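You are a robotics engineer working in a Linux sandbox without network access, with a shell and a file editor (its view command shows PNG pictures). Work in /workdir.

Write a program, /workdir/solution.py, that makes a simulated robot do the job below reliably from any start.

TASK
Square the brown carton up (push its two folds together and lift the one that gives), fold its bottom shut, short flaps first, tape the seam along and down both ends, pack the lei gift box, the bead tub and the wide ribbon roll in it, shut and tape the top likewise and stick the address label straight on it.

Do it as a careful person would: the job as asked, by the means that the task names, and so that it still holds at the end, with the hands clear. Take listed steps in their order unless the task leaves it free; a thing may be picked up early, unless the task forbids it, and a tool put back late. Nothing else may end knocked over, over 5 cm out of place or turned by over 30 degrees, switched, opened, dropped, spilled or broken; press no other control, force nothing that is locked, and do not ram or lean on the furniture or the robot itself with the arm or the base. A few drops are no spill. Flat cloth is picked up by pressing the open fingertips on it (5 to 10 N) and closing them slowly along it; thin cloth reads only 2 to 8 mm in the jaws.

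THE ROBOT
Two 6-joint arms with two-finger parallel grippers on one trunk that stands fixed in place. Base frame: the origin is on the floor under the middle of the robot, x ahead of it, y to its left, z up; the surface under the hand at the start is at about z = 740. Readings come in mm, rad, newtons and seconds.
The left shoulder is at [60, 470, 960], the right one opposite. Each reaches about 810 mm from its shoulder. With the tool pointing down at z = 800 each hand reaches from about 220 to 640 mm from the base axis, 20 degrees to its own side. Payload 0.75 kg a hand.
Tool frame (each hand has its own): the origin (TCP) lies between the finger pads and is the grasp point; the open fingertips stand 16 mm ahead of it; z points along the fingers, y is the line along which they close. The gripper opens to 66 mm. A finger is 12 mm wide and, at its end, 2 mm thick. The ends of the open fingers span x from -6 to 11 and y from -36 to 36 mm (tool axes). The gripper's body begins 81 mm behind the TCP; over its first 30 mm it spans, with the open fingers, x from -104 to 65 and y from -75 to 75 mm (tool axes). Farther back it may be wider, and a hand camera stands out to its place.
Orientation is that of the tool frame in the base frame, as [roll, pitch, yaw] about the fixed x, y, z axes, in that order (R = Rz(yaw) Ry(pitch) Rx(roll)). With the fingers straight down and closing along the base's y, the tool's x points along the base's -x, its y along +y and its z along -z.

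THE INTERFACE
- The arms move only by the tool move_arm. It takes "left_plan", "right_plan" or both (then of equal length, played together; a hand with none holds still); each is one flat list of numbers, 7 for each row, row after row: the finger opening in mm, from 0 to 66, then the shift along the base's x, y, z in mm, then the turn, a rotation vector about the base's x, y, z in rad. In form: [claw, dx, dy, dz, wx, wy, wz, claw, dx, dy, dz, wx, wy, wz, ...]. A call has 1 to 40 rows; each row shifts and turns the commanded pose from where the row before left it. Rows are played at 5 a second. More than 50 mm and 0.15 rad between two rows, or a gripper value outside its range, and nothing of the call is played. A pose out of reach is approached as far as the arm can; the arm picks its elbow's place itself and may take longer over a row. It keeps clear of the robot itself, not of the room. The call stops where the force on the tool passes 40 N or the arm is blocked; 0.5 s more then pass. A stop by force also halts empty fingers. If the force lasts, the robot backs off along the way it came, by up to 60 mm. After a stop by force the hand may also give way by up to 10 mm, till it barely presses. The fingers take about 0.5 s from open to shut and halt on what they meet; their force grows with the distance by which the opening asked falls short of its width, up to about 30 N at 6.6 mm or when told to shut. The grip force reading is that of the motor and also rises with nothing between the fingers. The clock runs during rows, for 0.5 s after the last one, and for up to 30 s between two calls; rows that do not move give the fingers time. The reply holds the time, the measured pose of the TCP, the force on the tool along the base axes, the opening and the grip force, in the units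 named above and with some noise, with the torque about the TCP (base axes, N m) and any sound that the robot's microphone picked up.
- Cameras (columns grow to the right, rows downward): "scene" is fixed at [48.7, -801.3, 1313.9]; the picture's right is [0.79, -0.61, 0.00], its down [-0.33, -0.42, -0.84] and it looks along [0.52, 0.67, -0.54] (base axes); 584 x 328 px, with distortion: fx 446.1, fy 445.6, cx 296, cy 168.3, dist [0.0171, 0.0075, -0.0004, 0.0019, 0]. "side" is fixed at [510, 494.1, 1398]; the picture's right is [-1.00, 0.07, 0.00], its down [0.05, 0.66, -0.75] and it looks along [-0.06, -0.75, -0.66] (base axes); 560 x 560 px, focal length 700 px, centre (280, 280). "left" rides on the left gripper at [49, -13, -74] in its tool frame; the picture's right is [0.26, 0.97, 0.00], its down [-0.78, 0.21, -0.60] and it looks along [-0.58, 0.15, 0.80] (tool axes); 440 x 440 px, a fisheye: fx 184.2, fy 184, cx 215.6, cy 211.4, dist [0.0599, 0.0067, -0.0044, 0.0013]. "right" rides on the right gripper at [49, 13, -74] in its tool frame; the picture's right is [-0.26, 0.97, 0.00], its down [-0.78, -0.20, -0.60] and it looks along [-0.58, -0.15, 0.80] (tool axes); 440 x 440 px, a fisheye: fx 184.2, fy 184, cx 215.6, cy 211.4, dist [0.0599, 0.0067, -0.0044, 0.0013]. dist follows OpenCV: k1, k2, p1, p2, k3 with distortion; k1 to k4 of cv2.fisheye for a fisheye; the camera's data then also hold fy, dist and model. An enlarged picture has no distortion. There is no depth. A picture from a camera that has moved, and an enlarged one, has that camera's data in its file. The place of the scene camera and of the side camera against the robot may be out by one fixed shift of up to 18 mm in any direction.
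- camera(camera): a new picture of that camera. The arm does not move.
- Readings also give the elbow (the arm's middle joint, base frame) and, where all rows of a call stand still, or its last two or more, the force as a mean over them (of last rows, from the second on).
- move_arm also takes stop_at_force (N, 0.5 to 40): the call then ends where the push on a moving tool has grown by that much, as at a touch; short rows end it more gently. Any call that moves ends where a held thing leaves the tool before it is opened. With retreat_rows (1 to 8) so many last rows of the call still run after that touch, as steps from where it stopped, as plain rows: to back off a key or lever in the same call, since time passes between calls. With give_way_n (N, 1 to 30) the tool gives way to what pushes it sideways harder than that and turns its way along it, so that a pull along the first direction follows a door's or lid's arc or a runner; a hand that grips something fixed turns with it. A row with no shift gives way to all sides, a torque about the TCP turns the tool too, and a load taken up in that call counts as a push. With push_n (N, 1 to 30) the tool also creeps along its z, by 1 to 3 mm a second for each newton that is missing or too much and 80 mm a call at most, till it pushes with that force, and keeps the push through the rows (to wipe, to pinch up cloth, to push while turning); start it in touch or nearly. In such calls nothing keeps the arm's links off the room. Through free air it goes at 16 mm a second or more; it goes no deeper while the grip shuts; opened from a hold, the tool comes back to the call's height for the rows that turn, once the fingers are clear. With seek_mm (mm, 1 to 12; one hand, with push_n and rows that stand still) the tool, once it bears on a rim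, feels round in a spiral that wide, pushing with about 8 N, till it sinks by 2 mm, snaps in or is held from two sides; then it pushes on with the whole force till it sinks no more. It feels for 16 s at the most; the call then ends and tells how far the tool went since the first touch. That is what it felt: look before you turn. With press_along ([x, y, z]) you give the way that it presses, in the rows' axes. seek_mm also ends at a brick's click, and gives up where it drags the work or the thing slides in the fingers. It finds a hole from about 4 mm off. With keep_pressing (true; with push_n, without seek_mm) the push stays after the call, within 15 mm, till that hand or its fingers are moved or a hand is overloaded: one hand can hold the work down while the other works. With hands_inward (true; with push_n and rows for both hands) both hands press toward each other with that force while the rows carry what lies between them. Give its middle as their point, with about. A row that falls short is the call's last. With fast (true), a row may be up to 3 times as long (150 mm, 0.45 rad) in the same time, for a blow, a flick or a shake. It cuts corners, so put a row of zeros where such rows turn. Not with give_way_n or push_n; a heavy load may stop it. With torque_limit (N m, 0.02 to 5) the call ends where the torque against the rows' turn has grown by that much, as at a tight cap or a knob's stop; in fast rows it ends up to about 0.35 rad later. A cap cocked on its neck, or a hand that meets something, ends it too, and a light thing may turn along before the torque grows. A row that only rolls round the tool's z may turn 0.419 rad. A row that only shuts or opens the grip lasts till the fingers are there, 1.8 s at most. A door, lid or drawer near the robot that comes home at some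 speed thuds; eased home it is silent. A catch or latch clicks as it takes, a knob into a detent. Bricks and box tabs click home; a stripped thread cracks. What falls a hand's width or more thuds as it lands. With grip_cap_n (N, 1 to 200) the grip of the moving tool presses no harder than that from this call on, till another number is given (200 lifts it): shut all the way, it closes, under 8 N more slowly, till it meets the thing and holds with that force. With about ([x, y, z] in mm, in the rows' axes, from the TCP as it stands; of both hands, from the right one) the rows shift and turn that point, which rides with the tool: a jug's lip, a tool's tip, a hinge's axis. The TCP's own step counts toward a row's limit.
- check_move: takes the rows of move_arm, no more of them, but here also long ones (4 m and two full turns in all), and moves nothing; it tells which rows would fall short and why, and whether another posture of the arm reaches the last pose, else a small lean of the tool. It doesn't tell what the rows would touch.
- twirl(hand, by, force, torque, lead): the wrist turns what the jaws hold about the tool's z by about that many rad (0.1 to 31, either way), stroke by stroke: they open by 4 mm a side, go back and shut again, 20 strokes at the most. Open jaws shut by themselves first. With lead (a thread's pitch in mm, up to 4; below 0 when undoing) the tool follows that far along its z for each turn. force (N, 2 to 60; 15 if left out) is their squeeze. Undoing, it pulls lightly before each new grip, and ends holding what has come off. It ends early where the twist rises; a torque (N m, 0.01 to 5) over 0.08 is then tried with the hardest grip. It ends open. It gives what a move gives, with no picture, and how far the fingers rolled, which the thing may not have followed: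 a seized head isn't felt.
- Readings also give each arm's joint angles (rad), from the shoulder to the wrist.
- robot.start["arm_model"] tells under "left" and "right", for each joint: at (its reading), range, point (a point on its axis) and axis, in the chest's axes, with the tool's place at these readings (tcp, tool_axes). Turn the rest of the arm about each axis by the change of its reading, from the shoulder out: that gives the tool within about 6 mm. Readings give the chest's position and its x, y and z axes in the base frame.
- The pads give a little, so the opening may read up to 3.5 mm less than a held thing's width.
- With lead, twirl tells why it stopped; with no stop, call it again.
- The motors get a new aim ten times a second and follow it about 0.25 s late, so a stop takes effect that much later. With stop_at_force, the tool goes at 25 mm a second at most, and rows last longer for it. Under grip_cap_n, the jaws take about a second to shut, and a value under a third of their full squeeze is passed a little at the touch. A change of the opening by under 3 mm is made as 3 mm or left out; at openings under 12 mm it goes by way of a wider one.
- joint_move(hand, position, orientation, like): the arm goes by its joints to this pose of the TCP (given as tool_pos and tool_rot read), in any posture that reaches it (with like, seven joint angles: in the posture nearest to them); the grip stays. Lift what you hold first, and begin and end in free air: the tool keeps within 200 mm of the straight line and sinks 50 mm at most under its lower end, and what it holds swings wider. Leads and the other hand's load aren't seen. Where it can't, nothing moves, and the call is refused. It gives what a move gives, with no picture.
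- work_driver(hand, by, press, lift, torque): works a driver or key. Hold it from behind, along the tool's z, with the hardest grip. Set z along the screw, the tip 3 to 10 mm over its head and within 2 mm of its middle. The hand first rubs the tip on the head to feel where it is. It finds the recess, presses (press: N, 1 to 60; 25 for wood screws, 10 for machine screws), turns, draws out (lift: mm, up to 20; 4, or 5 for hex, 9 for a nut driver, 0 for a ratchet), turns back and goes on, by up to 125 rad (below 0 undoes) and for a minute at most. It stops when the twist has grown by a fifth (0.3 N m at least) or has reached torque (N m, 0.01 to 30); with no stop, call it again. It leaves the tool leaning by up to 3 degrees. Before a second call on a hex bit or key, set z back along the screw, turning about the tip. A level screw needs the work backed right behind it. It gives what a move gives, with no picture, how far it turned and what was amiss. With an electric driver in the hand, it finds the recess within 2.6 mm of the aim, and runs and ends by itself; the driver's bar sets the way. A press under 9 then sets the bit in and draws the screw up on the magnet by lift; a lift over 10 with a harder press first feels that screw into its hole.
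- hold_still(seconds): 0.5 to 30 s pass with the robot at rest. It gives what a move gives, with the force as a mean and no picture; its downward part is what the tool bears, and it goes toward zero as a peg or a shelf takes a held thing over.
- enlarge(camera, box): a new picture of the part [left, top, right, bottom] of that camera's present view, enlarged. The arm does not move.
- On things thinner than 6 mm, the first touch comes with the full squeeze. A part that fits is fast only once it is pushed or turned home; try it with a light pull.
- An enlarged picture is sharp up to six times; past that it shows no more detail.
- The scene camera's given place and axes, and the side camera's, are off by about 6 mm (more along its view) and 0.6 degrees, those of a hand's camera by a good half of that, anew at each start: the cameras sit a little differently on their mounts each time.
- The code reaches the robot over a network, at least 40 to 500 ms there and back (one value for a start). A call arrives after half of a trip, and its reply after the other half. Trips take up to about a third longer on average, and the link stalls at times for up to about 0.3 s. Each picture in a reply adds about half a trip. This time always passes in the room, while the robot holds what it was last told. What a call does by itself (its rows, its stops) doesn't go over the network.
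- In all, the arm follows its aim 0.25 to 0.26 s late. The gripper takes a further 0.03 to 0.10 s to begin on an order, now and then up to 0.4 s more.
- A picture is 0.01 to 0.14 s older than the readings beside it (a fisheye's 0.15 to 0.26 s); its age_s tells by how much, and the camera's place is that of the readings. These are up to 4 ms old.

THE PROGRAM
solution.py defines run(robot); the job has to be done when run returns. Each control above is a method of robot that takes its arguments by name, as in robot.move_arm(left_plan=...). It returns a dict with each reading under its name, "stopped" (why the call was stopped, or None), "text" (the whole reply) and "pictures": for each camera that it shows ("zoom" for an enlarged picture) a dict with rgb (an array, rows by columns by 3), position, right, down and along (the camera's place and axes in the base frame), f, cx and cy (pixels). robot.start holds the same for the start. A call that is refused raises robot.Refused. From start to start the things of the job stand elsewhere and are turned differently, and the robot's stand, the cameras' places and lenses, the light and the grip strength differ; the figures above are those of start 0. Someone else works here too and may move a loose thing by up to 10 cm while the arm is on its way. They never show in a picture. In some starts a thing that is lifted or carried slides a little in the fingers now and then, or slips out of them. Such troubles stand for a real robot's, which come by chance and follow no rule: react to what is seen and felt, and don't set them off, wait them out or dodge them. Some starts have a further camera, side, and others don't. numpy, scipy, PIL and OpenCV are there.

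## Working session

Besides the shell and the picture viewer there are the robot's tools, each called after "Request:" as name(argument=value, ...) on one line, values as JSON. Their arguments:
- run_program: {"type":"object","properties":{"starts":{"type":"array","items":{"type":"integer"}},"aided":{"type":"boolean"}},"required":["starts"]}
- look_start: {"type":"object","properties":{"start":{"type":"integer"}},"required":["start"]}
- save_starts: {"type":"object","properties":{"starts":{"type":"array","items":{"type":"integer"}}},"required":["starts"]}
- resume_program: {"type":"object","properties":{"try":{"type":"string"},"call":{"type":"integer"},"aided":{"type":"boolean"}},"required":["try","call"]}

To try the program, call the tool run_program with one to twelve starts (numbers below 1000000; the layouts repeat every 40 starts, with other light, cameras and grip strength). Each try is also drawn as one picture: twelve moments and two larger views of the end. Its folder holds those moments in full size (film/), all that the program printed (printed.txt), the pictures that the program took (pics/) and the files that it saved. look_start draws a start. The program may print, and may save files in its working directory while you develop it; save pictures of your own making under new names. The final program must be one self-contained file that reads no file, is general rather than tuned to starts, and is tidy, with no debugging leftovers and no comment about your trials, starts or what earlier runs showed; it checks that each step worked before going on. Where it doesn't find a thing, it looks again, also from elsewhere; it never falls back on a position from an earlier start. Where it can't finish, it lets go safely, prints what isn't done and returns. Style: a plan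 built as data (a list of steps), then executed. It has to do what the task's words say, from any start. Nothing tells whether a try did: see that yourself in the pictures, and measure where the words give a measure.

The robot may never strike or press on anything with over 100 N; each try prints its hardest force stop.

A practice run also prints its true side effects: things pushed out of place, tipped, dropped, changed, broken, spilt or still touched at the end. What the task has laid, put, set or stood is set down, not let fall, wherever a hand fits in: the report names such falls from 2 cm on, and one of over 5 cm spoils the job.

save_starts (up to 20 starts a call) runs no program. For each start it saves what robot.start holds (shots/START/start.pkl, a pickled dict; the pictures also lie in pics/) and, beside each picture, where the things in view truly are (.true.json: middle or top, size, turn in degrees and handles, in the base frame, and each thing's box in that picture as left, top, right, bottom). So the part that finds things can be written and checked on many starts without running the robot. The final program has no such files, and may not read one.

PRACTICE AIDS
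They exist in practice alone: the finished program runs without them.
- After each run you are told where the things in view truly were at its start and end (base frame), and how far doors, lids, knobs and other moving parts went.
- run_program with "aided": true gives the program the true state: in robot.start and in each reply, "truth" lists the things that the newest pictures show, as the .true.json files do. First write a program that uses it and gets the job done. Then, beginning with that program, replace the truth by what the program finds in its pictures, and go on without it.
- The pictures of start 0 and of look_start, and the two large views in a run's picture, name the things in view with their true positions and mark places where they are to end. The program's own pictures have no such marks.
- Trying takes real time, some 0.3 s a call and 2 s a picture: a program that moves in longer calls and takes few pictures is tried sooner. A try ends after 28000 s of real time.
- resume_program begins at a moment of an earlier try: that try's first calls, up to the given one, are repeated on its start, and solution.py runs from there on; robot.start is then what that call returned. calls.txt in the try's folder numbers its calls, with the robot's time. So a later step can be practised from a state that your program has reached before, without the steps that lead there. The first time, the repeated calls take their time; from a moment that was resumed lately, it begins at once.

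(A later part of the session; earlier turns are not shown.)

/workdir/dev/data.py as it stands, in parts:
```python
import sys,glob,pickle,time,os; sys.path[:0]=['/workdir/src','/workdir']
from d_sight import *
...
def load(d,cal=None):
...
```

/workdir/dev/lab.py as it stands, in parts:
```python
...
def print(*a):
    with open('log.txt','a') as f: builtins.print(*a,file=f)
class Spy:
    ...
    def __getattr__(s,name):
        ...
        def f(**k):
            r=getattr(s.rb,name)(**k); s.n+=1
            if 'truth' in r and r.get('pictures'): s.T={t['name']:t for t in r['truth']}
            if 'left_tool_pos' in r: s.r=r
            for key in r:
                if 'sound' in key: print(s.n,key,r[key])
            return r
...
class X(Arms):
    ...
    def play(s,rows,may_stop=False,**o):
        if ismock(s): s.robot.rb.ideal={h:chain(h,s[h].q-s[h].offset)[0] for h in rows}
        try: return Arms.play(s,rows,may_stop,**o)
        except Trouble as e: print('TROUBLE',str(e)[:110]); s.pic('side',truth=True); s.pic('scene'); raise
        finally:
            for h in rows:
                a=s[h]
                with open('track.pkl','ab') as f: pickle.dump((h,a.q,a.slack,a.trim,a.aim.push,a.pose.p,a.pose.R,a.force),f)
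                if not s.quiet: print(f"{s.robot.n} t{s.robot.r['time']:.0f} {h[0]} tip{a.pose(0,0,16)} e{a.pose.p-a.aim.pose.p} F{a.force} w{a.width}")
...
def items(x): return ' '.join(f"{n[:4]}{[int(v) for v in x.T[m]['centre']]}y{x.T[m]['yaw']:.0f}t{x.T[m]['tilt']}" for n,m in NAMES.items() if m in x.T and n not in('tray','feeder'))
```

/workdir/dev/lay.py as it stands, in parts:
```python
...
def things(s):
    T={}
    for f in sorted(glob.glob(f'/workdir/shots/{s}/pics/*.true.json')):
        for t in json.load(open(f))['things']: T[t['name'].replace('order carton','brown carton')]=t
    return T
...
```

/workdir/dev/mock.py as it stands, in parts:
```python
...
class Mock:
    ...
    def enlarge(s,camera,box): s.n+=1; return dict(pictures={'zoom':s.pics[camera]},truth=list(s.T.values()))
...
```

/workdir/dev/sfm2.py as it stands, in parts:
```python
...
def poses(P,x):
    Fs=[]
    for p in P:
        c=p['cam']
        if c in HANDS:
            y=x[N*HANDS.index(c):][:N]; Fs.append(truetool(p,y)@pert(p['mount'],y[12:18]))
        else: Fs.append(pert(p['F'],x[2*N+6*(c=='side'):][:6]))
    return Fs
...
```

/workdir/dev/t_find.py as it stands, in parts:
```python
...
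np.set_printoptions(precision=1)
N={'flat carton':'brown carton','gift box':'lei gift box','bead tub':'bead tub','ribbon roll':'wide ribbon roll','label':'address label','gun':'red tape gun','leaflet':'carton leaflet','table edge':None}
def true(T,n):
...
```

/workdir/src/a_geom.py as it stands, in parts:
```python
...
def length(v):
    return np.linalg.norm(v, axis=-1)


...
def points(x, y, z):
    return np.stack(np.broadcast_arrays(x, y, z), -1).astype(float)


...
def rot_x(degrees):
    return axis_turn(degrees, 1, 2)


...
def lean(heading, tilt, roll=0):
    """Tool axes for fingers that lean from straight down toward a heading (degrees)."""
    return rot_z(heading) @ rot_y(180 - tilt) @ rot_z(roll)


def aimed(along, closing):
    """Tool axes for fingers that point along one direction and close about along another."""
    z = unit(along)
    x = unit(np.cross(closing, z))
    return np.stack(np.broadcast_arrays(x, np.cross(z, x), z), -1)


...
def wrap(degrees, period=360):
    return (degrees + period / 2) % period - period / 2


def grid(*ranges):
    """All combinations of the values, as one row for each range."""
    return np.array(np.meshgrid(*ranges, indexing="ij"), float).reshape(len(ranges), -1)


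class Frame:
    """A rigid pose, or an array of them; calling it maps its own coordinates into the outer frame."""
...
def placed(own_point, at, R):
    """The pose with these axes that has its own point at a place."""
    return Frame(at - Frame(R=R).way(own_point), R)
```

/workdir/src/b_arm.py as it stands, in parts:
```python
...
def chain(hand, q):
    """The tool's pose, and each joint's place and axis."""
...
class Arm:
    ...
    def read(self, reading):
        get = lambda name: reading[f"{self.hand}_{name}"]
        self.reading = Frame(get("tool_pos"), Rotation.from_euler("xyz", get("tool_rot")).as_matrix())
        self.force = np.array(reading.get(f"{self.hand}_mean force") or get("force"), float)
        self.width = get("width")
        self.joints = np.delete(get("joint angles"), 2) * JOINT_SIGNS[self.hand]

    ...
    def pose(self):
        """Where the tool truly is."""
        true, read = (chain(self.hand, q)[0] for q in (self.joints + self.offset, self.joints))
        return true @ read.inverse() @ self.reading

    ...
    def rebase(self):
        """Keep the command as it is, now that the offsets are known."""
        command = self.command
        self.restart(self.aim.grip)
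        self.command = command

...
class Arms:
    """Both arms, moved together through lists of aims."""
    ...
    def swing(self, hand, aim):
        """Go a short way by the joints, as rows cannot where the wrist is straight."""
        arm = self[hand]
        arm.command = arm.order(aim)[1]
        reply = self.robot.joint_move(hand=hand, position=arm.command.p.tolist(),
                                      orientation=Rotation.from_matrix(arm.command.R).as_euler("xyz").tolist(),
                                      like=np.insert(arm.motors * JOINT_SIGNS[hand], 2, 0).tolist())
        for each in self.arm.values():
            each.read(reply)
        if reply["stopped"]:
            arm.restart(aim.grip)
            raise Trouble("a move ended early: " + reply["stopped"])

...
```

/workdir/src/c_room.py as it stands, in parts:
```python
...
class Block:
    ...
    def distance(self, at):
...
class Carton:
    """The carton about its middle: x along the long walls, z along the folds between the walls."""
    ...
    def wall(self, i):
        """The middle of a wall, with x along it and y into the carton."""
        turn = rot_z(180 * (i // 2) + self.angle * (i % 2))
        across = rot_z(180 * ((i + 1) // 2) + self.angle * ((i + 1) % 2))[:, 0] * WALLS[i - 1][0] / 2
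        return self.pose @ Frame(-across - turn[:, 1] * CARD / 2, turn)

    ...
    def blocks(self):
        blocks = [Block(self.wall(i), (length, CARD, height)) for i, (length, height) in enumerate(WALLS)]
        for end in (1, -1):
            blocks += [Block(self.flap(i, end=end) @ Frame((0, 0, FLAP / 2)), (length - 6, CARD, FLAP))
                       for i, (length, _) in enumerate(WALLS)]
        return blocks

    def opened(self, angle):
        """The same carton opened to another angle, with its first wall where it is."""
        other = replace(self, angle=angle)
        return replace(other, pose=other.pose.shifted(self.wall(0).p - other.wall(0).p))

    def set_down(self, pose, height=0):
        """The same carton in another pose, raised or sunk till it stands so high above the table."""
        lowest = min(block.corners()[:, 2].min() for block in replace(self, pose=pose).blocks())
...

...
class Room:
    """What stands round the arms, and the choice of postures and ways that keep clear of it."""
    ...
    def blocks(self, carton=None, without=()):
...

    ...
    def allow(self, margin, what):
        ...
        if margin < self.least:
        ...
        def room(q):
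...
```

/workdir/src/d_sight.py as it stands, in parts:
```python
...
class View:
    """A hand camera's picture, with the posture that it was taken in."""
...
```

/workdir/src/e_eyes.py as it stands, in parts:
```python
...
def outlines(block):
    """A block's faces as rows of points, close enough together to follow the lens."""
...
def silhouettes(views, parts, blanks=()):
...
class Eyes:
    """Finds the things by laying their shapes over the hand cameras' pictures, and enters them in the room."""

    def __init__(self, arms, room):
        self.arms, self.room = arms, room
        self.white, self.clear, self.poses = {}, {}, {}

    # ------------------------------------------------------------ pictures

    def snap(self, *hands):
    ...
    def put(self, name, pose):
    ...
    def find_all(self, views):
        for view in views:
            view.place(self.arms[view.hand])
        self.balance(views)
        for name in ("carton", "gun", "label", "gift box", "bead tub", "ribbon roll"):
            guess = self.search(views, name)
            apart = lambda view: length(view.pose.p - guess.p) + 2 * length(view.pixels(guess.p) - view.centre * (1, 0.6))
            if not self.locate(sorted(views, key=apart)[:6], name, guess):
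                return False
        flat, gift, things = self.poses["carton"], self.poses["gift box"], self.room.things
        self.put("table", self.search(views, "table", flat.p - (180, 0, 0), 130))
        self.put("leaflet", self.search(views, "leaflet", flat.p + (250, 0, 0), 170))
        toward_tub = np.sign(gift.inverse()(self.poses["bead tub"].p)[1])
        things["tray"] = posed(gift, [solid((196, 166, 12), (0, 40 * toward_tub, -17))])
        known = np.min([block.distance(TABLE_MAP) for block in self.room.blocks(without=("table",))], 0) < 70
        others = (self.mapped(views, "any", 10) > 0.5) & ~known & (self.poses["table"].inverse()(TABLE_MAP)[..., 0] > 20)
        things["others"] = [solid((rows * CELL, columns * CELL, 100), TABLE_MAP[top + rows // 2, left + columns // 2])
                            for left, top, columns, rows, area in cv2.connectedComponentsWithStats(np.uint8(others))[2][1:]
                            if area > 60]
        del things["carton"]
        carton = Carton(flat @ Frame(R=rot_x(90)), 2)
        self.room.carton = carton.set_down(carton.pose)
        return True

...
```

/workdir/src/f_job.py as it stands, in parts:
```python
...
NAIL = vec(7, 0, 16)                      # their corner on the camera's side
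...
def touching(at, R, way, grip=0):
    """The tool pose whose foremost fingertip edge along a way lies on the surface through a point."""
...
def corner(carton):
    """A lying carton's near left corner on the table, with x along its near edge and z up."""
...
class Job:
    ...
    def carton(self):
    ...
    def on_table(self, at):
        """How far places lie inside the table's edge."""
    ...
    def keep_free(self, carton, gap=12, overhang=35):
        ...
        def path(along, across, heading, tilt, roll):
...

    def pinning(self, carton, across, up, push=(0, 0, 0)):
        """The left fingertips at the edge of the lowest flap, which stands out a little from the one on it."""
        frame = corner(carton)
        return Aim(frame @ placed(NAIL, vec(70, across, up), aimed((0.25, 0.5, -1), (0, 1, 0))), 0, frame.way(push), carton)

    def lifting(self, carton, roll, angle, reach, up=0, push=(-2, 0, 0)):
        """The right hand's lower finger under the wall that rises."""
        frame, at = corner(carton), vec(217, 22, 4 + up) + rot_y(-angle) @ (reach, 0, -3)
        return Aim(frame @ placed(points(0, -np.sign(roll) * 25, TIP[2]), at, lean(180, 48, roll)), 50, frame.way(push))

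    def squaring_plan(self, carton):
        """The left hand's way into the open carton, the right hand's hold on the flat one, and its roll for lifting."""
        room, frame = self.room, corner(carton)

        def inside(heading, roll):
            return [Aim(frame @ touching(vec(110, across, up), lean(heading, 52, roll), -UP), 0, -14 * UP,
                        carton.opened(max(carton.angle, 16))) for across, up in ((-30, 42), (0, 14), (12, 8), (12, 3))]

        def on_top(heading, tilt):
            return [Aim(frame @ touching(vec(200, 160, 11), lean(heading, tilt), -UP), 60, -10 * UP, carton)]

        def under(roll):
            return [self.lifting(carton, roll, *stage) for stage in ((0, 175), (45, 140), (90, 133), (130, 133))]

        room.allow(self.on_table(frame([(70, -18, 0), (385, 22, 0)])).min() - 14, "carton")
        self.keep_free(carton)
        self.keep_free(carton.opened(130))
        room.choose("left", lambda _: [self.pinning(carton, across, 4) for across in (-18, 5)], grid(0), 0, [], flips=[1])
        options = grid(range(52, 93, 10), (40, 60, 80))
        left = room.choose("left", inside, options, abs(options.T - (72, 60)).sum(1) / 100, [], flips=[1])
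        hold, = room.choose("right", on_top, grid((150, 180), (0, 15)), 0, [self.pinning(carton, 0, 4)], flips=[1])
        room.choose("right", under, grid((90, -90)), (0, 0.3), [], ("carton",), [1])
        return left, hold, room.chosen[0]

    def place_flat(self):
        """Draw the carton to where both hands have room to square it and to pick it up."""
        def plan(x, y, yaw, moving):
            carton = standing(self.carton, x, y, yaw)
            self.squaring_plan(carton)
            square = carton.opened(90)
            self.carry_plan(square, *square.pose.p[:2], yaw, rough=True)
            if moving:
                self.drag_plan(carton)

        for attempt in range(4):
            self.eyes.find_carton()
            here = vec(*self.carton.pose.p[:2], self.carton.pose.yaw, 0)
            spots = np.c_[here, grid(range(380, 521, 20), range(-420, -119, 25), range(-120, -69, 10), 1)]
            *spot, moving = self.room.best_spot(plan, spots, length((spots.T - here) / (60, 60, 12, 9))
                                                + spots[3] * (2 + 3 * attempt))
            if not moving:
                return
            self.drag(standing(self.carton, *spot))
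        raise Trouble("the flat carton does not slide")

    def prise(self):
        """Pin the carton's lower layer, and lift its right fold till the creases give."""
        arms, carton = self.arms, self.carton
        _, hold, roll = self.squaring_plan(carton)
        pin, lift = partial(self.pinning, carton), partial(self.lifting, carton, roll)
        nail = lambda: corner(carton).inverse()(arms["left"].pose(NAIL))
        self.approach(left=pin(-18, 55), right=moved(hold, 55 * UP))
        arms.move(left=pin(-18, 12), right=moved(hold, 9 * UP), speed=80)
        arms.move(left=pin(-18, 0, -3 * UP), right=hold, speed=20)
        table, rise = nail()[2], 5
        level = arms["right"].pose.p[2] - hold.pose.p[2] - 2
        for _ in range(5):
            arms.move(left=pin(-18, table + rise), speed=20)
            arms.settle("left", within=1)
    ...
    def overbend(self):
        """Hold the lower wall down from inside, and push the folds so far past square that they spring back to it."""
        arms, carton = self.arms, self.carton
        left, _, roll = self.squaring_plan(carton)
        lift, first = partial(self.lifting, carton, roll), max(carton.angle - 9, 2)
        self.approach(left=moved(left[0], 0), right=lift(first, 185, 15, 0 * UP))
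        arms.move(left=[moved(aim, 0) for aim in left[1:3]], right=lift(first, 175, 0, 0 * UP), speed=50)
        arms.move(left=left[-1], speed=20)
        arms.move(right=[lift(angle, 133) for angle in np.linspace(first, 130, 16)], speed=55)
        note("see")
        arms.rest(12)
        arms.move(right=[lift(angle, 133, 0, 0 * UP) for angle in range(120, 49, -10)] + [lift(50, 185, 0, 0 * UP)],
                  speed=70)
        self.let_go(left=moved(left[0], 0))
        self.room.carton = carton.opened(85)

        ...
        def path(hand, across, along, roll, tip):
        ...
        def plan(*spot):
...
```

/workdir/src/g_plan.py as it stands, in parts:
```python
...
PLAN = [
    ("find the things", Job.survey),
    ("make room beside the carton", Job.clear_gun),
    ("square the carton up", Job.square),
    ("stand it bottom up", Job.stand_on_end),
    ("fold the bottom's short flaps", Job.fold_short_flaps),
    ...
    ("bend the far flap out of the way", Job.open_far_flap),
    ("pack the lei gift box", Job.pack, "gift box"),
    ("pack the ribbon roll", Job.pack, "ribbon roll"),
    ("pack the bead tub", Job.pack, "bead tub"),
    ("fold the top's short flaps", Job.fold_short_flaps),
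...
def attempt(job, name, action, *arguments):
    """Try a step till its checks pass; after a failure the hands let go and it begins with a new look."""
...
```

```bash
cd /workdir && cat > dev/main.py <<'E'
"""runs the real plan with logging and checkpoints"""
import os
os.environ.setdefault('OPENBLAS_NUM_THREADS','1')
import sys,pickle,builtins,warnings,time,copy,traceback; sys.path.insert(0,'/workdir/src'); warnings.simplefilter('ignore')
from g_plan import *
import g_plan,b_arm
from PIL import Image
np.set_printoptions(precision=1,suppress=True,linewidth=200); cv2.setNumThreads(1)
G=type('G',(),dict(see=False,echo=False,job=None))
def I(v): return '('+','.join('%.0f'%(round(x)+0.) for x in np.ravel(v))+')'
def log(*a):
    with open('log.txt','a') as f: print(G.rb.n,*a,file=f)
    if G.echo: print(*a)
class Spy:
    def __init__(s,robot,n=0): s.rb=robot; s.start=robot.start; s.n=n; s.Refused=robot.Refused; s.T={}; s.r=robot.start; s.fresh=True
    def __getattr__(s,name):
        if name.startswith('__'): raise AttributeError(name)
        def f(**k):
            s.n+=1; r=getattr(s.rb,name)(**k)
            if 'truth' in r and r.get('pictures'):
                if s.fresh: s.T={}
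                s.T.update({t['name']:t for t in r['truth']}); s.fresh=False
            if 'left_tool_pos' in r and not r.get('pictures'):
                s.r=r; s.fresh=True
                with open('track.pkl','ab') as fh: pickle.dump((s.n,name,{k:v for k,v in r.items() if k not in('truth','text')},{h:(a.aim.pose,a.aim.push,a.aim.grip,a.offset) for h,a in G.job.arms.arm.items()}),fh)
            for key in r:
                if 'sound' in key: log('SOUND',r[key])
            if r.get('stopped'): log('STOP',r['stopped'][:110])
            return r
        return f
NAMES={'gift box':'lei gift box','bead tub':'bead tub','ribbon roll':'wide ribbon roll','label':'address label','gun':'red tape gun'}
def flaps(T): return ' '.join(e[0].upper()+I([T.get(f'brown carton {w} {e} flap',{}).get('now',999) for w in ws]).replace('999','?') for e,ws in(('bottom',('front','right','back','left')),('top',('back','right','front','left'))))
def proj(c,P):
    Q=np.asarray(P,float)-c['position']; return vec(c['cx'],c['cy'])+c['f']*vec(Q@c['right'],Q@c['down'])/(Q@c['along'])
def zoom(cam,P,half):
    c=G.cams[cam]; u,v=proj(c,P); h=c['f']*half/length(P-c['position']); W,H={'scene':(584,328),'side':(560,560)}[cam]; w=h*W/H; u=np.clip(u,w,W-w); v=np.clip(v,h,H-h)
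    r=G.rb.enlarge(camera=cam,box=[max(0,int(u-w)),max(0,int(v-h)),min(W,int(u+w)),min(H,int(v+h))]); Image.fromarray(r['pictures']['zoom']['rgb']).save(f'p{G.rb.n:04d}.png')
def hook(kind,*a):
    T=G.rb.T; j=G.job
    if kind=='fit':
        views,model,q=a; out=[]
        for v,m in list(zip(views,silhouettes(views,*model)))[-3:]:
            im=v.rgb.copy(); im[cv2.dilate(m,np.ones((3,3)))>m]=(0,255,0); out.append(im)
        Image.fromarray(np.hstack(out)).save(f'f{G.rb.n:04d}.jpg',quality=88)
        pickle.dump(dict(views=[{k:x for k,x in v.__dict__.items() if k!='rgb'} for v in views],T=T,carton=j.carton,poses=j.eyes.poses),open(f'f{G.rb.n:04d}.pkl','wb'))
    elif kind=='locate':
        t=T.get(NAMES.get(a[0])); log(' ',a[0],I(a[1].p[:2]),I(a[1].yaw),'q%.2f'%a[2],t and 'err'+I([*(a[1].p-t['centre']),wrap(a[1].yaw-t['yaw'],90)*(len(SHAPES[a[0]].yaws)>1),t['tilt']]))
    elif kind=='carton':
        c,q=a; f=T.get('brown carton'); e=''; w=[T.get(f'brown carton {n} wall') for n in('left','right')]
        if f: e='err'+I([*min((c.wall(i).p-f['centre'] for i in(0,2)),key=length),wrap(c.pose.yaw-f['yaw'],180)])+' a'+I([x['now'] for x in w if x][:1])+' '+flaps(T)
        log(' ',sys._getframe(3).f_code.co_name[:4],I([*c.pose.p[:2],c.pose.yaw]),'a%.0f'%c.angle,I(c.upper),'q%.2f'%q,e)
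    elif kind=='gun':
        t=T.get('red tape gun'); P=j.arms['right'].pose@a[0]; log('   held',I(a[0](ROLLER)),'q%.2f'%a[1],t and 'err'+I(P.p-t['centre'])+I(P(-94.5,-17,0)-t['handles'][0]))
    elif kind=='see':
        if G.see:
            zoom('side' if 'side' in G.cams else 'scene',j.carton.pose.p+30*UP,230 if 'side' in G.cams else 190); log('   see',flaps(G.rb.T))
    elif kind=='trouble':
        log('TROUBLE',a[0],[f'{f.name}:{f.lineno}' for f in traceback.extract_tb(a[0].__traceback__)[1:]],getattr(j.room,'margins','') if 'room' in str(a[0]) else ''); G.troubles+=1
        if G.cams and j.carton: zoom('side' if 'side' in G.cams else 'scene',j.carton.pose.p+30*UP,260)
        if G.troubles>G.patience: raise KeyboardInterrupt
    else: log('  ',kind,*[I(x) if isinstance(x,np.ndarray) else round(x,1) if isinstance(x,float) else x for x in a])
b_arm.HOOK[0]=hook
_init=View.__init__
def init(s,*a): _init(s,*a); s.n=G.rb.n if G.job else 0
View.__init__=init
_choose,_spot=Room.choose,Room.best_spot
def choose(s,hand,*a,**k):
    o=_choose(s,hand,*a,**k)
    if not G.spot and s.margins.min()<2: log('   tight',sys._getframe(1).f_code.co_name,hand,I(s.chosen),o[0].flip,I(s.margins))
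    return o
def spot(s,plan,*a):
    G.spot=True; t=time.process_time()
    try:
        o=_spot(s,plan,*a); s.tightest=99; plan(*o); log('   spot',sys._getframe(1).f_code.co_name,I(o),'m%.0f %.0fs'%(s.tightest,time.process_time()-t)); return o
    finally: G.spot=False
Room.choose,Room.best_spot,G.spot=choose,spot,False
def save(k):
    j=G.job; rb=j.arms.robot; j.arms.robot=None; pickle.dump((k,j,G.cams),open(f'ck_{rb.n}.pkl','wb')); j.arms.robot=rb
def go(robot,frm=None,until=99,see=False,patience=6,job=None,first=0):
    G.see,G.patience,G.troubles=see,patience,0
    if frm:
        k,job,G.cams=pickle.load(open(f'/workdir/runs/{frm[0]}/ck_{frm[1]}.pkl','rb')); G.rb=job.arms.robot=Spy(robot,frm[1]); first=first or k
    else:
        G.rb=Spy(robot); job=job or Job(G.rb); job.arms.robot=G.rb
        G.cams={c:{k:v for k,v in p.items() if k!='rgb'} for c,p in robot.start.get('pictures',{}).items() if c in('side','scene')}
    G.job=job
    try:
        for k in range(first,min(until,len(PLAN))):
            log('==',k,PLAN[k][0],'t%.0f'%G.rb.r['time'],time.strftime('%H:%M'))
            if not attempt(job,*PLAN[k]): log('GAVE UP'); return
            save(k+1)
        log('END t%.0f'%G.rb.r['time'],time.strftime('%H:%M'))
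    except KeyboardInterrupt: log('ABORT')
    except Exception: log('CRASH',traceback.format_exc()[-900:])
E
cat > dev/dry.py <<'E'
"""the plan on a kinematic stand-in with surveyed layouts"""
from main import *
import glob,multiprocessing as mp
class Mock:
    class Refused(Exception): pass
    def __init__(s,r): s.start=s.r=dict(r,stopped=None); s.r.pop('pictures',0)
    def move_arm(s,**k):
        for h,a in G.job.arms.arm.items():
            if h+'_plan' not in k and k.get('hand')!=h: continue
            q=a.q-a.offset; P=chain(h,q)[0]; s.r[h+'_tool_pos']=P.p; s.r[h+'_tool_rot']=Rotation.from_matrix(P.R).as_euler('xyz'); s.r[h+'_joint angles']=np.insert(q*JOINT_SIGNS[h],2,0); s.r[h+'_width']=max(a.aim.grip,a.holds)
        s.r['time']+=0.8+max(len(k.get(h+'_plan',[])) for h in HANDS)/35
        return dict(s.r)
    joint_move=move_arm
    def hold_still(s,seconds): s.r['time']+=seconds; return dict(s.r)
def layout(s):
    f=f'/workdir/tmp/lay{s}.pkl'
    if not os.path.exists(f):
        from data import load
        Vs,arms,T=load(f'/workdir/runs/109_start{s}'); b_arm.HOOK[0]=lambda *a:0; j=Job(Mock(Vs[-1].r))
        for h in HANDS: j.arms[h].offset,j.arms[h].camera_error=arms[h].offset,arms[h].camera_error; j.arms[h].rebase()
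        assert j.eyes.find_all(Vs); j.gun_home=j.eyes.poses['gun']; j.arms.robot=None; pickle.dump((j,Vs[-1].r),open(f,'wb')); b_arm.HOOK[0]=hook
    return pickle.load(open(f,'rb'))
Eyes.snap=lambda s,*h:[]
Eyes.see_carton=lambda s,v,*a,**k:(s.room.carton,1)
Eyes.confirm=lambda s,n,h:s.poses[n]
Eyes.gun_in_hand=lambda s,o:o
_sq=Arms.squeeze
def sq(s,h,f=200):
    _sq(s,h,f); L=sys._getframe(1).f_locals; return L['item'].size[1] if 'item' in L else HANDLE_WIDTH
Arms.squeeze=sq
_pin=Job.pinning
Job.pinning=lambda s,c,a,u,push=(0,0,0):_pin(s,c,a,u+3*(push[2]==-4),push)
_order=Arm.order
def order(s,aim):
    q=s.q; o=_order(s,aim); bad=(s.motors<JOINT_RANGE[:,0])|(s.motors>JOINT_RANGE[:,1])
    if (abs(q-s.q).max()>0.5 or bad.any()) and G.__dict__.get('w')!=G.rb.n and sys._getframe(1).f_code.co_name!='swing': G.w=G.rb.n; log('   BAD',s.hand,I(np.degrees(q)),I(np.degrees(s.q)),[f'{f.name}:{f.lineno}' for f in traceback.extract_stack()[-4:-2]])
    return o
Arm.order=order
def one(s):
    d=f'/tmp/dry{s}'; os.makedirs(d,exist_ok=True); os.chdir(d); open('log.txt','w'); G.job=None; j,r=layout(s); G.rb=None
    g_plan.print=lambda *a:0
    go(Mock(r),job=j,first=1,until=int(os.environ.get('UNTIL',99)),patience=0)
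    return f'#### {s}\n'+''.join(l.split(' ',1)[1].strip()+'; ' if '==' not in l else '['+l.split()[2]+'] ' for l in open('log.txt'))
if __name__=='__main__':
    for o in mp.Pool(2).imap(one,sys.argv[1:]): print(o)
E
cd dev && time timeout 560 python3 dry.py 13 0
```

```text
#### 13
[1] [2] TROUBLE there is no free place on the table ['square:264', 'place_flat:204', 'spot:74', 'best_spot:213']; ABORT; 
#### 0
[1] [2] TROUBLE there is no free place on the table ['square:264', 'place_flat:204', 'spot:74', 'best_spot:213']; ABORT; 
real	0m13.148s
user	0m24.653s
sys	0m0.299s
```

```bash
cd /workdir && python3 - <<'E'
s=open('dev/main.py').read()
s=s.replace('''    G.spot=True; t=time.process_time()
    try:
        o=_spot(s,plan,*a);''','''    G.spot=True; t=time.process_time(); why={}
    def p(*x):
        try: plan(*x)
        except Trouble as e:
            f=[f for f in traceback.extract_tb(e.__traceback__) if 'f_job' in f.filename][-1]; why.setdefault(f'{f.name}:{f.lineno}'+(str(e)[4:6]+str(s.margins.argmin()) if 'arm' in str(e) else ''),[]).append((round(s.tightest),I(x))); raise
    try:
        try: o=_spot(s,p,*a)
        except Trouble: log({k:(len(v),max(v)) for k,v in why.items()}); raise
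       ''')
open('dev/main.py','w').write(s)
E
cd dev && time timeout 560 python3 dry.py 13 0; sed -n '178,187p' ../src/f_job.py
```

```text
#### 13
[1] [2] {'squaring_plan:180': (386, (-5, '(480,-270,-70,1)')), 'keep_free:91': (239, (-61, '(520,-120,-90,1)'))}; TROUBLE there is no free place on the table ['square:264', 'place_flat:204', 'spot:78', 'best_spot:213']; ABORT; 
#### 0
[1] [2] {'keep_free:91': (449, (-62, '(520,-420,-90,1)')), 'squaring_plan:180': (176, (-5, '(420,-320,-110,1)'))}; TROUBLE there is no free place on the table ['square:264', 'place_flat:204', 'spot:78', 'best_spot:213']; ABORT; 
            return [self.lifting(carton, roll, *stage) for stage in ((0, 175), (45, 140), (90, 133), (130, 133))]

        room.allow(self.on_table(frame([(70, -18, 0), (385, 22, 0)])).min() - 14, "carton")
        self.keep_free(carton)
        self.keep_free(carton.opened(130))
        room.choose("left", lambda _: [self.pinning(carton, across, 4) for across in (-18, 5)], grid(0), 0, [], flips=[1])
        options = grid(range(52, 93, 10), (40, 60, 80))
        left = room.choose("left", inside, options, abs(options.T - (72, 60)).sum(1) / 100, [], flips=[1])
        hold, = room.choose("right", on_top, grid((150, 180), (0, 15)), 0, [self.pinning(carton, 0, 4)], flips=[1])
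        room.choose("right", under, grid((90, -90)), (0, 0.3), [], ("carton",), [1])
real	0m2.106s
user	0m3.289s
sys	0m0.063s
```

```bash
cd /workdir/dev && python3 - <<'E'
from dry import *
j,r=layout(0)
e=np.concatenate([outlines(b)[2] for b in j.carton.blocks()]); print(e.min(0),e.max(0))
for n,B in j.room.things.items(): print(n,[(I(b.pose.p),I(b.size),round(b.distance(e).min())) for b in B])
E
```

```text
[ 287.9 -494.4  740. ] [630.5 -75.3 751.6]
robot [('(0,0,735)', '(360,1400,200)', 108), ('(60,470,880)', '(200,180,170)', 512), ('(60,-470,880)', '(200,180,170)', 135)]
table [('(252,-376,740)', '(16,900,0)', 30), ('(644,-373,720)', '(800,2000,40)', 0)]
gun [('(370,-637,769)', '(128,19,30)', 152), ('(493,-609,795)', '(73,73,1)', 95), ('(493,-609,768)', '(108,108,56)', 67), ('(581,-656,768)', '(64,44,56)', 141)]
label [('(562,23,778)', '(118,120,75)', 65), ('(536,22,815)', '(114,76,1)', 104)]
gift box [('(383,122,763)', '(125,52,38)', 171)]
bead tub [('(335,50,767)', '(48,48,46)', 112)]
ribbon roll [('(417,43,764)', '(52,52,40)', 96)]
leaflet [('(660,-300,740)', '(24,420,0)', 18), ('(718,-300,870)', '(8,440,300)', 16)]
tray [('(381,82,746)', '(196,166,12)', 74)]
others [('(436,-284,740)', '(288,408,100)', -50), ('(796,-824,740)', '(48,152,100)', 350)]
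```

```bash
cd /workdir && python3 - <<'E'
s=open('src/e_eyes.py').read()
old='''        del things["carton"]
        carton = Carton(flat @ Frame(R=rot_x(90)), 2)
        self.room.carton = carton.set_down(carton.pose)
'''
s=s.replace(old,'').replace('''        self.put("table", self.search''','''        self.room.carton = Carton(flat, 2).set_down(flat @ Frame(R=rot_x(90)))
        self.put("table", self.search''')
open('src/e_eyes.py','w').write(s)
E
rm tmp/lay*.pkl; cd dev && time timeout 560 python3 dry.py 13 0
```

```text
#### 13
[1] [2] {'squaring_plan:180': (386, (-5, '(480,-270,-70,1)')), 'keep_free:91': (183, (-7, '(520,-420,-100,1)')), 'squaring_plan:183le0': (56, (-57, '(480,-345,-110,1)'))}; TROUBLE there is no free place on the table ['square:264', 'place_flat:204', 'spot:78', 'best_spot:213']; ABORT; 
#### 0
[1] [2] {'squaring_plan:183le2': (6, (-5, '(440,-295,-110,1)')), 'keep_free:91': (354, (-5, '(480,-420,-100,1)')), 'squaring_plan:183le0': (89, (-18, '(440,-320,-110,1)')), 'squaring_plan:180': (176, (-5, '(420,-320,-110,1)'))}; TROUBLE there is no free place on the table ['square:264', 'place_flat:204', 'spot:78', 'best_spot:213']; ABORT; 
real	0m14.550s
user	0m26.658s
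sys	0m0.292s
```

```bash
cd /workdir && python3 - <<'E'
s=open('src/f_job.py').read()
def between(a,b,new):
    global s
    i=s.index(a); j=s.index(b,i) if b else len(s); s=s[:i]+new+s[j:]
between("    def pinning(","    def lifting(",'''    def pinning(self, carton, along, slant, across, up, push=(0, 0, 0)):
        """The left fingertips at the edge of the lowest flap, which stands out a little from the one on it."""
        frame, R = corner(carton), aimed(points(slant, 0.48, -1), (0, 1, 0))
        return Aim(frame @ placed(NAIL, points(along, across, up), R), 0, frame.way(push), carton)

''')
between("    def squaring_plan(","    def place_flat(",'''    def squaring_plan(self, carton):
        """How the hands pin and hold the flat carton, how the left reaches into it, and how the right lifts it."""
        room, frame = self.room, corner(carton)

        def on_top(heading, tilt):
            return [Aim(frame @ touching(vec(200, 160, 11), lean(heading, tilt), -UP), 60, -10 * UP, carton)]

        def inside(along, heading, roll):
            return [Aim(frame @ touching(points(along, across, up), lean(heading, 52, roll), -UP), 0, -14 * UP,
                        carton.opened(max(carton.angle, 16))) for across, up in ((-35, 42), (-5, 12), (12, 8), (12, 3))]

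        def under(roll):
            return [self.lifting(carton, roll, *stage) for stage in ((0, 175), (45, 140), (90, 133), (130, 133))]

        options = grid((70, 55, 40), (0.25, 0.4, 0.55, 0.68))
        pin = room.choose("left", lambda *o: [self.pinning(carton, *o, across, 4) for across in (5, -18)], options,
                          options[1] - options[0] / 100, [], flips=[1])
        pinning = partial(self.pinning, carton, *room.chosen)
        hold, = room.choose("right", on_top, grid((150, 180), (0, 15)), 0, pin, flips=[1])
        options = grid((110, 95, 80), range(32, 93, 10), (20, 40, 60, 80))
        way_in = room.choose("left", inside, options, abs(options.T - (110, 72, 60)).sum(1) / 100, [], flips=[1])
        room.choose("right", under, grid((90, -90)), (0, 0.3), [], ("carton",), [1])
        return pinning, hold, way_in, partial(self.lifting, carton, *room.chosen)

''')
s=s.replace('''            self.squaring_plan(carton)
            square''','''            self.room.allow(self.on_table(corner(carton)([(40, -18, 0), (70, -18, 0), (385, 22, 0)])).min() - 12, "carton")
            self.keep_free(carton, 9)
            self.keep_free(carton.opened(130), 9)
            self.squaring_plan(carton)
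            square''')
s=s.replace('''        _, hold, roll = self.squaring_plan(carton)
        pin, lift = partial(self.pinning, carton), partial(self.lifting, carton, roll)
''','''        pin, hold, _, lift = self.squaring_plan(carton)
''').replace('''        left, _, roll = self.squaring_plan(carton)
        lift, first = partial(self.lifting, carton, roll), max(carton.angle - 9, 2)
''','''        (_, _, left, lift), first = self.squaring_plan(carton), max(carton.angle - 9, 2)
''').replace("grid(range(380, 521, 20), range(-420, -119, 25), range(-120, -69, 10), 1)","grid(range(365, 521, 15), range(-420, -119, 20), range(-120, -69, 6), 1)")
open('src/f_job.py','w').write(s)
E
cd dev && time UNTIL=4 timeout 570 python3 dry.py 13 0 4 6 10 11 15 20 25 27 30 39
```

```text
multiprocessing.pool.RemoteTraceback: 
"""
Traceback (most recent call last):
  File "/workdir/dev/dry.py", line 43, in one
    return f'#### {s}\n'+''.join(l.split(' ',1)[1].strip()+'; ' if '==' not in l else '['+l.split()[2]+'] ' for l in open('log.txt'))
                         ~~~~~~~^^^^^^^^^^^^^^^^^^^^^^^^^^^^^^^^^^^^^^^^^^^^^^^^^^^^^^^^^^^^^^^^^^^^^^^^^^^^^^^^^^^^^^^^^^^^^^^^^^^^^
  File "/workdir/dev/dry.py", line 43, in <genexpr>
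    return f'#### {s}\n'+''.join(l.split(' ',1)[1].strip()+'; ' if '==' not in l else '['+l.split()[2]+'] ' for l in open('log.txt'))
                                 ~~~~~~~~~~~~~~^^^
IndexError: list index out of range
"""

The above exception was the direct cause of the following exception:

Traceback (most recent call last):
  File "/workdir/dev/dry.py", line 45, in <module>
    for o in mp.Pool(2).imap(one,sys.argv[1:]): print(o)
             ~~~~~~~~~~~~~~~^^^^^^^^^^^^^^^^^^
IndexError: list index out of range

real	0m0.839s
user	0m1.002s
sys	0m0.141s
```

```bash
cd /workdir && tail -12 /tmp/dry13/log.txt; sed -i "s/l.split(' ',1)\[1\].strip()/l.split(' ',1)[-1].strip()/" dev/dry.py; sed -i 's/traceback.format_exc()\[-900:\]/[f"{f.name}:{f.lineno}" for f in traceback.extract_tb(sys.exc_info()[2])],repr(sys.exc_info()[1])/' dev/main.py
```

```text
  File "/workdir/src/f_job.py", line 181, in squaring_plan
    pin = room.choose("left", lambda *o: [self.pinning(carton, *o, across, 4) for across in (5, -18)], options,
                      options[1] - options[0] / 100, [], flips=[1])
  File "/workdir/dev/main.py", line 68, in choose
    o=_choose(s,hand,*a,**k)
  File "/workdir/src/c_room.py", line 168, in choose
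    aims = path(*options)
  File "/workdir/src/f_job.py", line 181, in <lambda>
    pin = room.choose("left", lambda *o: [self.pinning(carton, *o, across, 4) for across in (5, -18)], options,
                                          ~~~~~~~~~~~~^^^^^^^^^^^^^^^^^^^^^^^
TypeError: <lambda>() takes from 4 to 5 positional arguments but 6 were given
```

```bash
cd /workdir && sed -i 's/^Job.pinning=.*/Job.pinning=lambda s,c,x,y,a,u,push=(0,0,0):_pin(s,c,x,y,a,u+3*(push[2]==-4),push)/' dev/dry.py; cd dev && time UNTIL=4 timeout 570 python3 dry.py 13 0 4 6 10 11 15 20 25 27 30 39
```

```text
#### 13
[1] [2] {'plan:194': (1034, (-5, '(485,-300,-72,1)')), 'keep_free:91': (405, (-5, '(500,-260,-102,1)')), 'squaring_plan:181le0': (108, (-19, '(455,-380,-102,1)')), 'squaring_plan:181le2': (30, (-5, '(470,-340,-102,1)')), 'squaring_plan:186le2': (6, (-6, '(470,-320,-102,1)')), 'carry_plan:301le2': (1, (-20, '(455,-320,-102,1)')), 'carry_plan:301le0': (1, (-54, '(470,-320,-108,1)'))}; TROUBLE there is no free place on the table ['square:265', 'place_flat:207', 'spot:78', 'best_spot:213']; ABORT; 
#### 0
[1] [2] spot place_flat (455,-300,-90,1) m-5 6s; tight drag_plan left (25,50,45,30,0) 1 (9,25,-3,14); spot place_flat (455,-300,-90,0) m-5 5s; tight squaring_plan left (80,32,60) 1 (37,-5,-1,-3); pin 0.0 -2.0 5 5.0 3.0; tight squaring_plan left (40,1) 1 (29,16,1,9); TROUBLE the right arm has no room ['square:269', 'overbend:250', 'squaring_plan:184', 'choose:68', 'choose:198', 'allow:157'] [140.6  32.4  27.   -7.7]; ABORT; 
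#### 4
[1] [2] spot place_flat (455,-300,-90,1) m-5 9s; tight drag_plan left (25,50,15,30,0) 1 (12,10,-2,3); spot place_flat (455,-300,-90,0) m-5 7s; tight squaring_plan left (80,32,60) 1 (37,-5,-1,-3); pin 0.0 -2.0 5 5.0 3.0; tight squaring_plan left (40,1) 1 (29,16,1,9); TROUBLE the right arm has no room ['square:269', 'overbend:250', 'squaring_plan:184', 'choose:68', 'choose:198', 'allow:157'] [140.61  32.36  26.14  -7.71]; ABORT; 
#### 6
[1] [2] spot place_flat (470,-268,-90,0) m-2 7s; tight squaring_plan left (80,42,60) 1 (52,2,2,-2); pin -0.0 -2.0 5 5.0 3.0; TROUBLE the right arm has no room ['square:269', 'overbend:250', 'squaring_plan:184', 'choose:68', 'choose:198', 'allow:157'] [115.11  36.2   22.71  -7.71]; ABORT; 
#### 10
[1] [2] {'plan:194': (97, (-6, '(380,-420,-72,1)')), 'squaring_plan:181le2': (155, (-5, '(455,-320,-84,1)')), 'squaring_plan:181le3': (19, (-8, '(455,-300,-84,1)')), 'keep_free:91': (1161, (-5, '(485,-420,-78,1)')), 'squaring_plan:181le0': (114, (-19, '(410,-400,-108,1)')), 'squaring_plan:181le1': (21, (-5, '(395,-300,-102,1)')), 'squaring_plan:186le2': (13, (-5, '(395,-340,-108,1)')), 'squaring_plan:187ri3': (5, (-37, '(395,-240,-108,1)'))}; TROUBLE there is no free place on the table ['square:265', 'place_flat:207', 'spot:78', 'best_spot:213']; ABORT; 
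#### 11
[1] [2] {'carry_plan:301le0': (10, (-26, '(440,-300,-108,1)')), 'carry_plan:301le2': (12, (-5, '(470,-300,-90,1)')), 'squaring_plan:186le2': (40, (-5, '(440,-300,-96,1)')), 'keep_free:91': (744, (-5, '(515,-380,-72,1)')), 'squaring_plan:181le2': (99, (-5, '(455,-320,-120,1)')), 'squaring_plan:187ri3': (10, (-13, '(425,-340,-108,1)')), 'squaring_plan:181le0': (192, (-19, '(470,-360,-90,1)')), 'plan:194': (476, (-5, '(380,-340,-96,1)')), 'squaring_plan:181le1': (1, (-5, '(395,-300,-102,1)')), 'squaring_plan:181le3': (1, (-8, '(455,-320,-84,1)'))}; TROUBLE there is no free place on the table ['square:265', 'place_flat:207', 'spot:78', 'best_spot:213']; ABORT; 
#### 15
[1] [2] spot place_flat (470,-240,-96,1) m-1 8s; spot place_flat (470,-240,-96,0) m-1 4s; tight squaring_plan left (80,62,60) 1 (65,13,4,0); pin -0.0 -2.0 5 5.0 3.0; TROUBLE the right arm has no room ['square:269', 'overbend:250', 'squaring_plan:184', 'choose:68', 'choose:198', 'allow:157'] [106.26  37.61  21.36  -7.71]; ABORT; 
#### 20
[1] [2] spot place_flat (485,-240,-90,1) m-2 15s; spot place_flat (485,-240,-90,0) m-2 9s; tight squaring_plan left (80,52,60) 1 (60,9,4,-2); pin -0.0 -2.0 5 5.0 3.0; TROUBLE the right arm has no room ['square:269', 'overbend:250', 'squaring_plan:184', 'choose:68', 'choose:198', 'allow:157'] [89.78 40.39 18.7  -7.71]; ABORT; 
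#### 25
[1] [2] spot place_flat (470,-220,-90,1) m-2 13s; spot place_flat (470,-220,-90,0) m-2 7s; tight squaring_plan left (80,42,60) 1 (97,-1,10,-2); pin -0.0 -2.0 5 5.0 3.0; TROUBLE the right arm has no room ['square:269', 'overbend:250', 'squaring_plan:184', 'choose:68', 'choose:198', 'allow:157'] [94.97 39.49 19.63 -7.71]; ABORT; 
#### 27
[1] [2] spot place_flat (470,-240,-96,1) m-0 15s; spot place_flat (470,-240,-96,0) m-0 7s; tight squaring_plan left (80,62,60) 1 (65,13,5,0); pin -0.0 -2.0 5 5.0 3.0; TROUBLE the right arm has no room ['square:269', 'overbend:250', 'squaring_plan:184', 'choose:68', 'choose:198', 'allow:157'] [106.26  37.61  21.58  -7.71]; ABORT; 
#### 30
[1] [2] spot place_flat (485,-200,-90,1) m1 5s; spot place_flat (485,-200,-90,0) m1 1s; pin -0.0 -2.0 5 5.0 3.0; TROUBLE the right arm has no room ['square:269', 'overbend:250', 'squaring_plan:184', 'choose:68', 'choose:198', 'allow:157'] [71.47 43.73 15.09 -7.71]; ABORT; 
#### 39
[1] [2] {'squaring_plan:186le2': (37, (-5, '(410,-320,-102,1)')), 'squaring_plan:186le1': (1, (-6, '(410,-280,-108,1)')), 'squaring_plan:181le1': (8, (-5, '(395,-300,-102,1)')), 'keep_free:91': (1249, (-5, '(425,-420,-102,1)')), 'squaring_plan:181le2': (108, (-5, '(455,-320,-84,1)')), 'squaring_plan:187ri3': (6, (-43, '(395,-340,-114,1)')), 'plan:194': (83, (-5, '(380,-160,-72,1)')), 'squaring_plan:181le3': (1, (-45, '(365,-280,-96,1)')), 'carry_plan:301le2': (1, (-5, '(455,-300,-90,1)')), 'squaring_plan:181le0': (91, (-19, '(410,-400,-108,1)'))}; TROUBLE there is no free place on the table ['square:265', 'place_flat:207', 'spot:78', 'best_spot:213']; ABORT; 
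real	2m18.639s
user	4m16.053s
sys	0m0.928s
```

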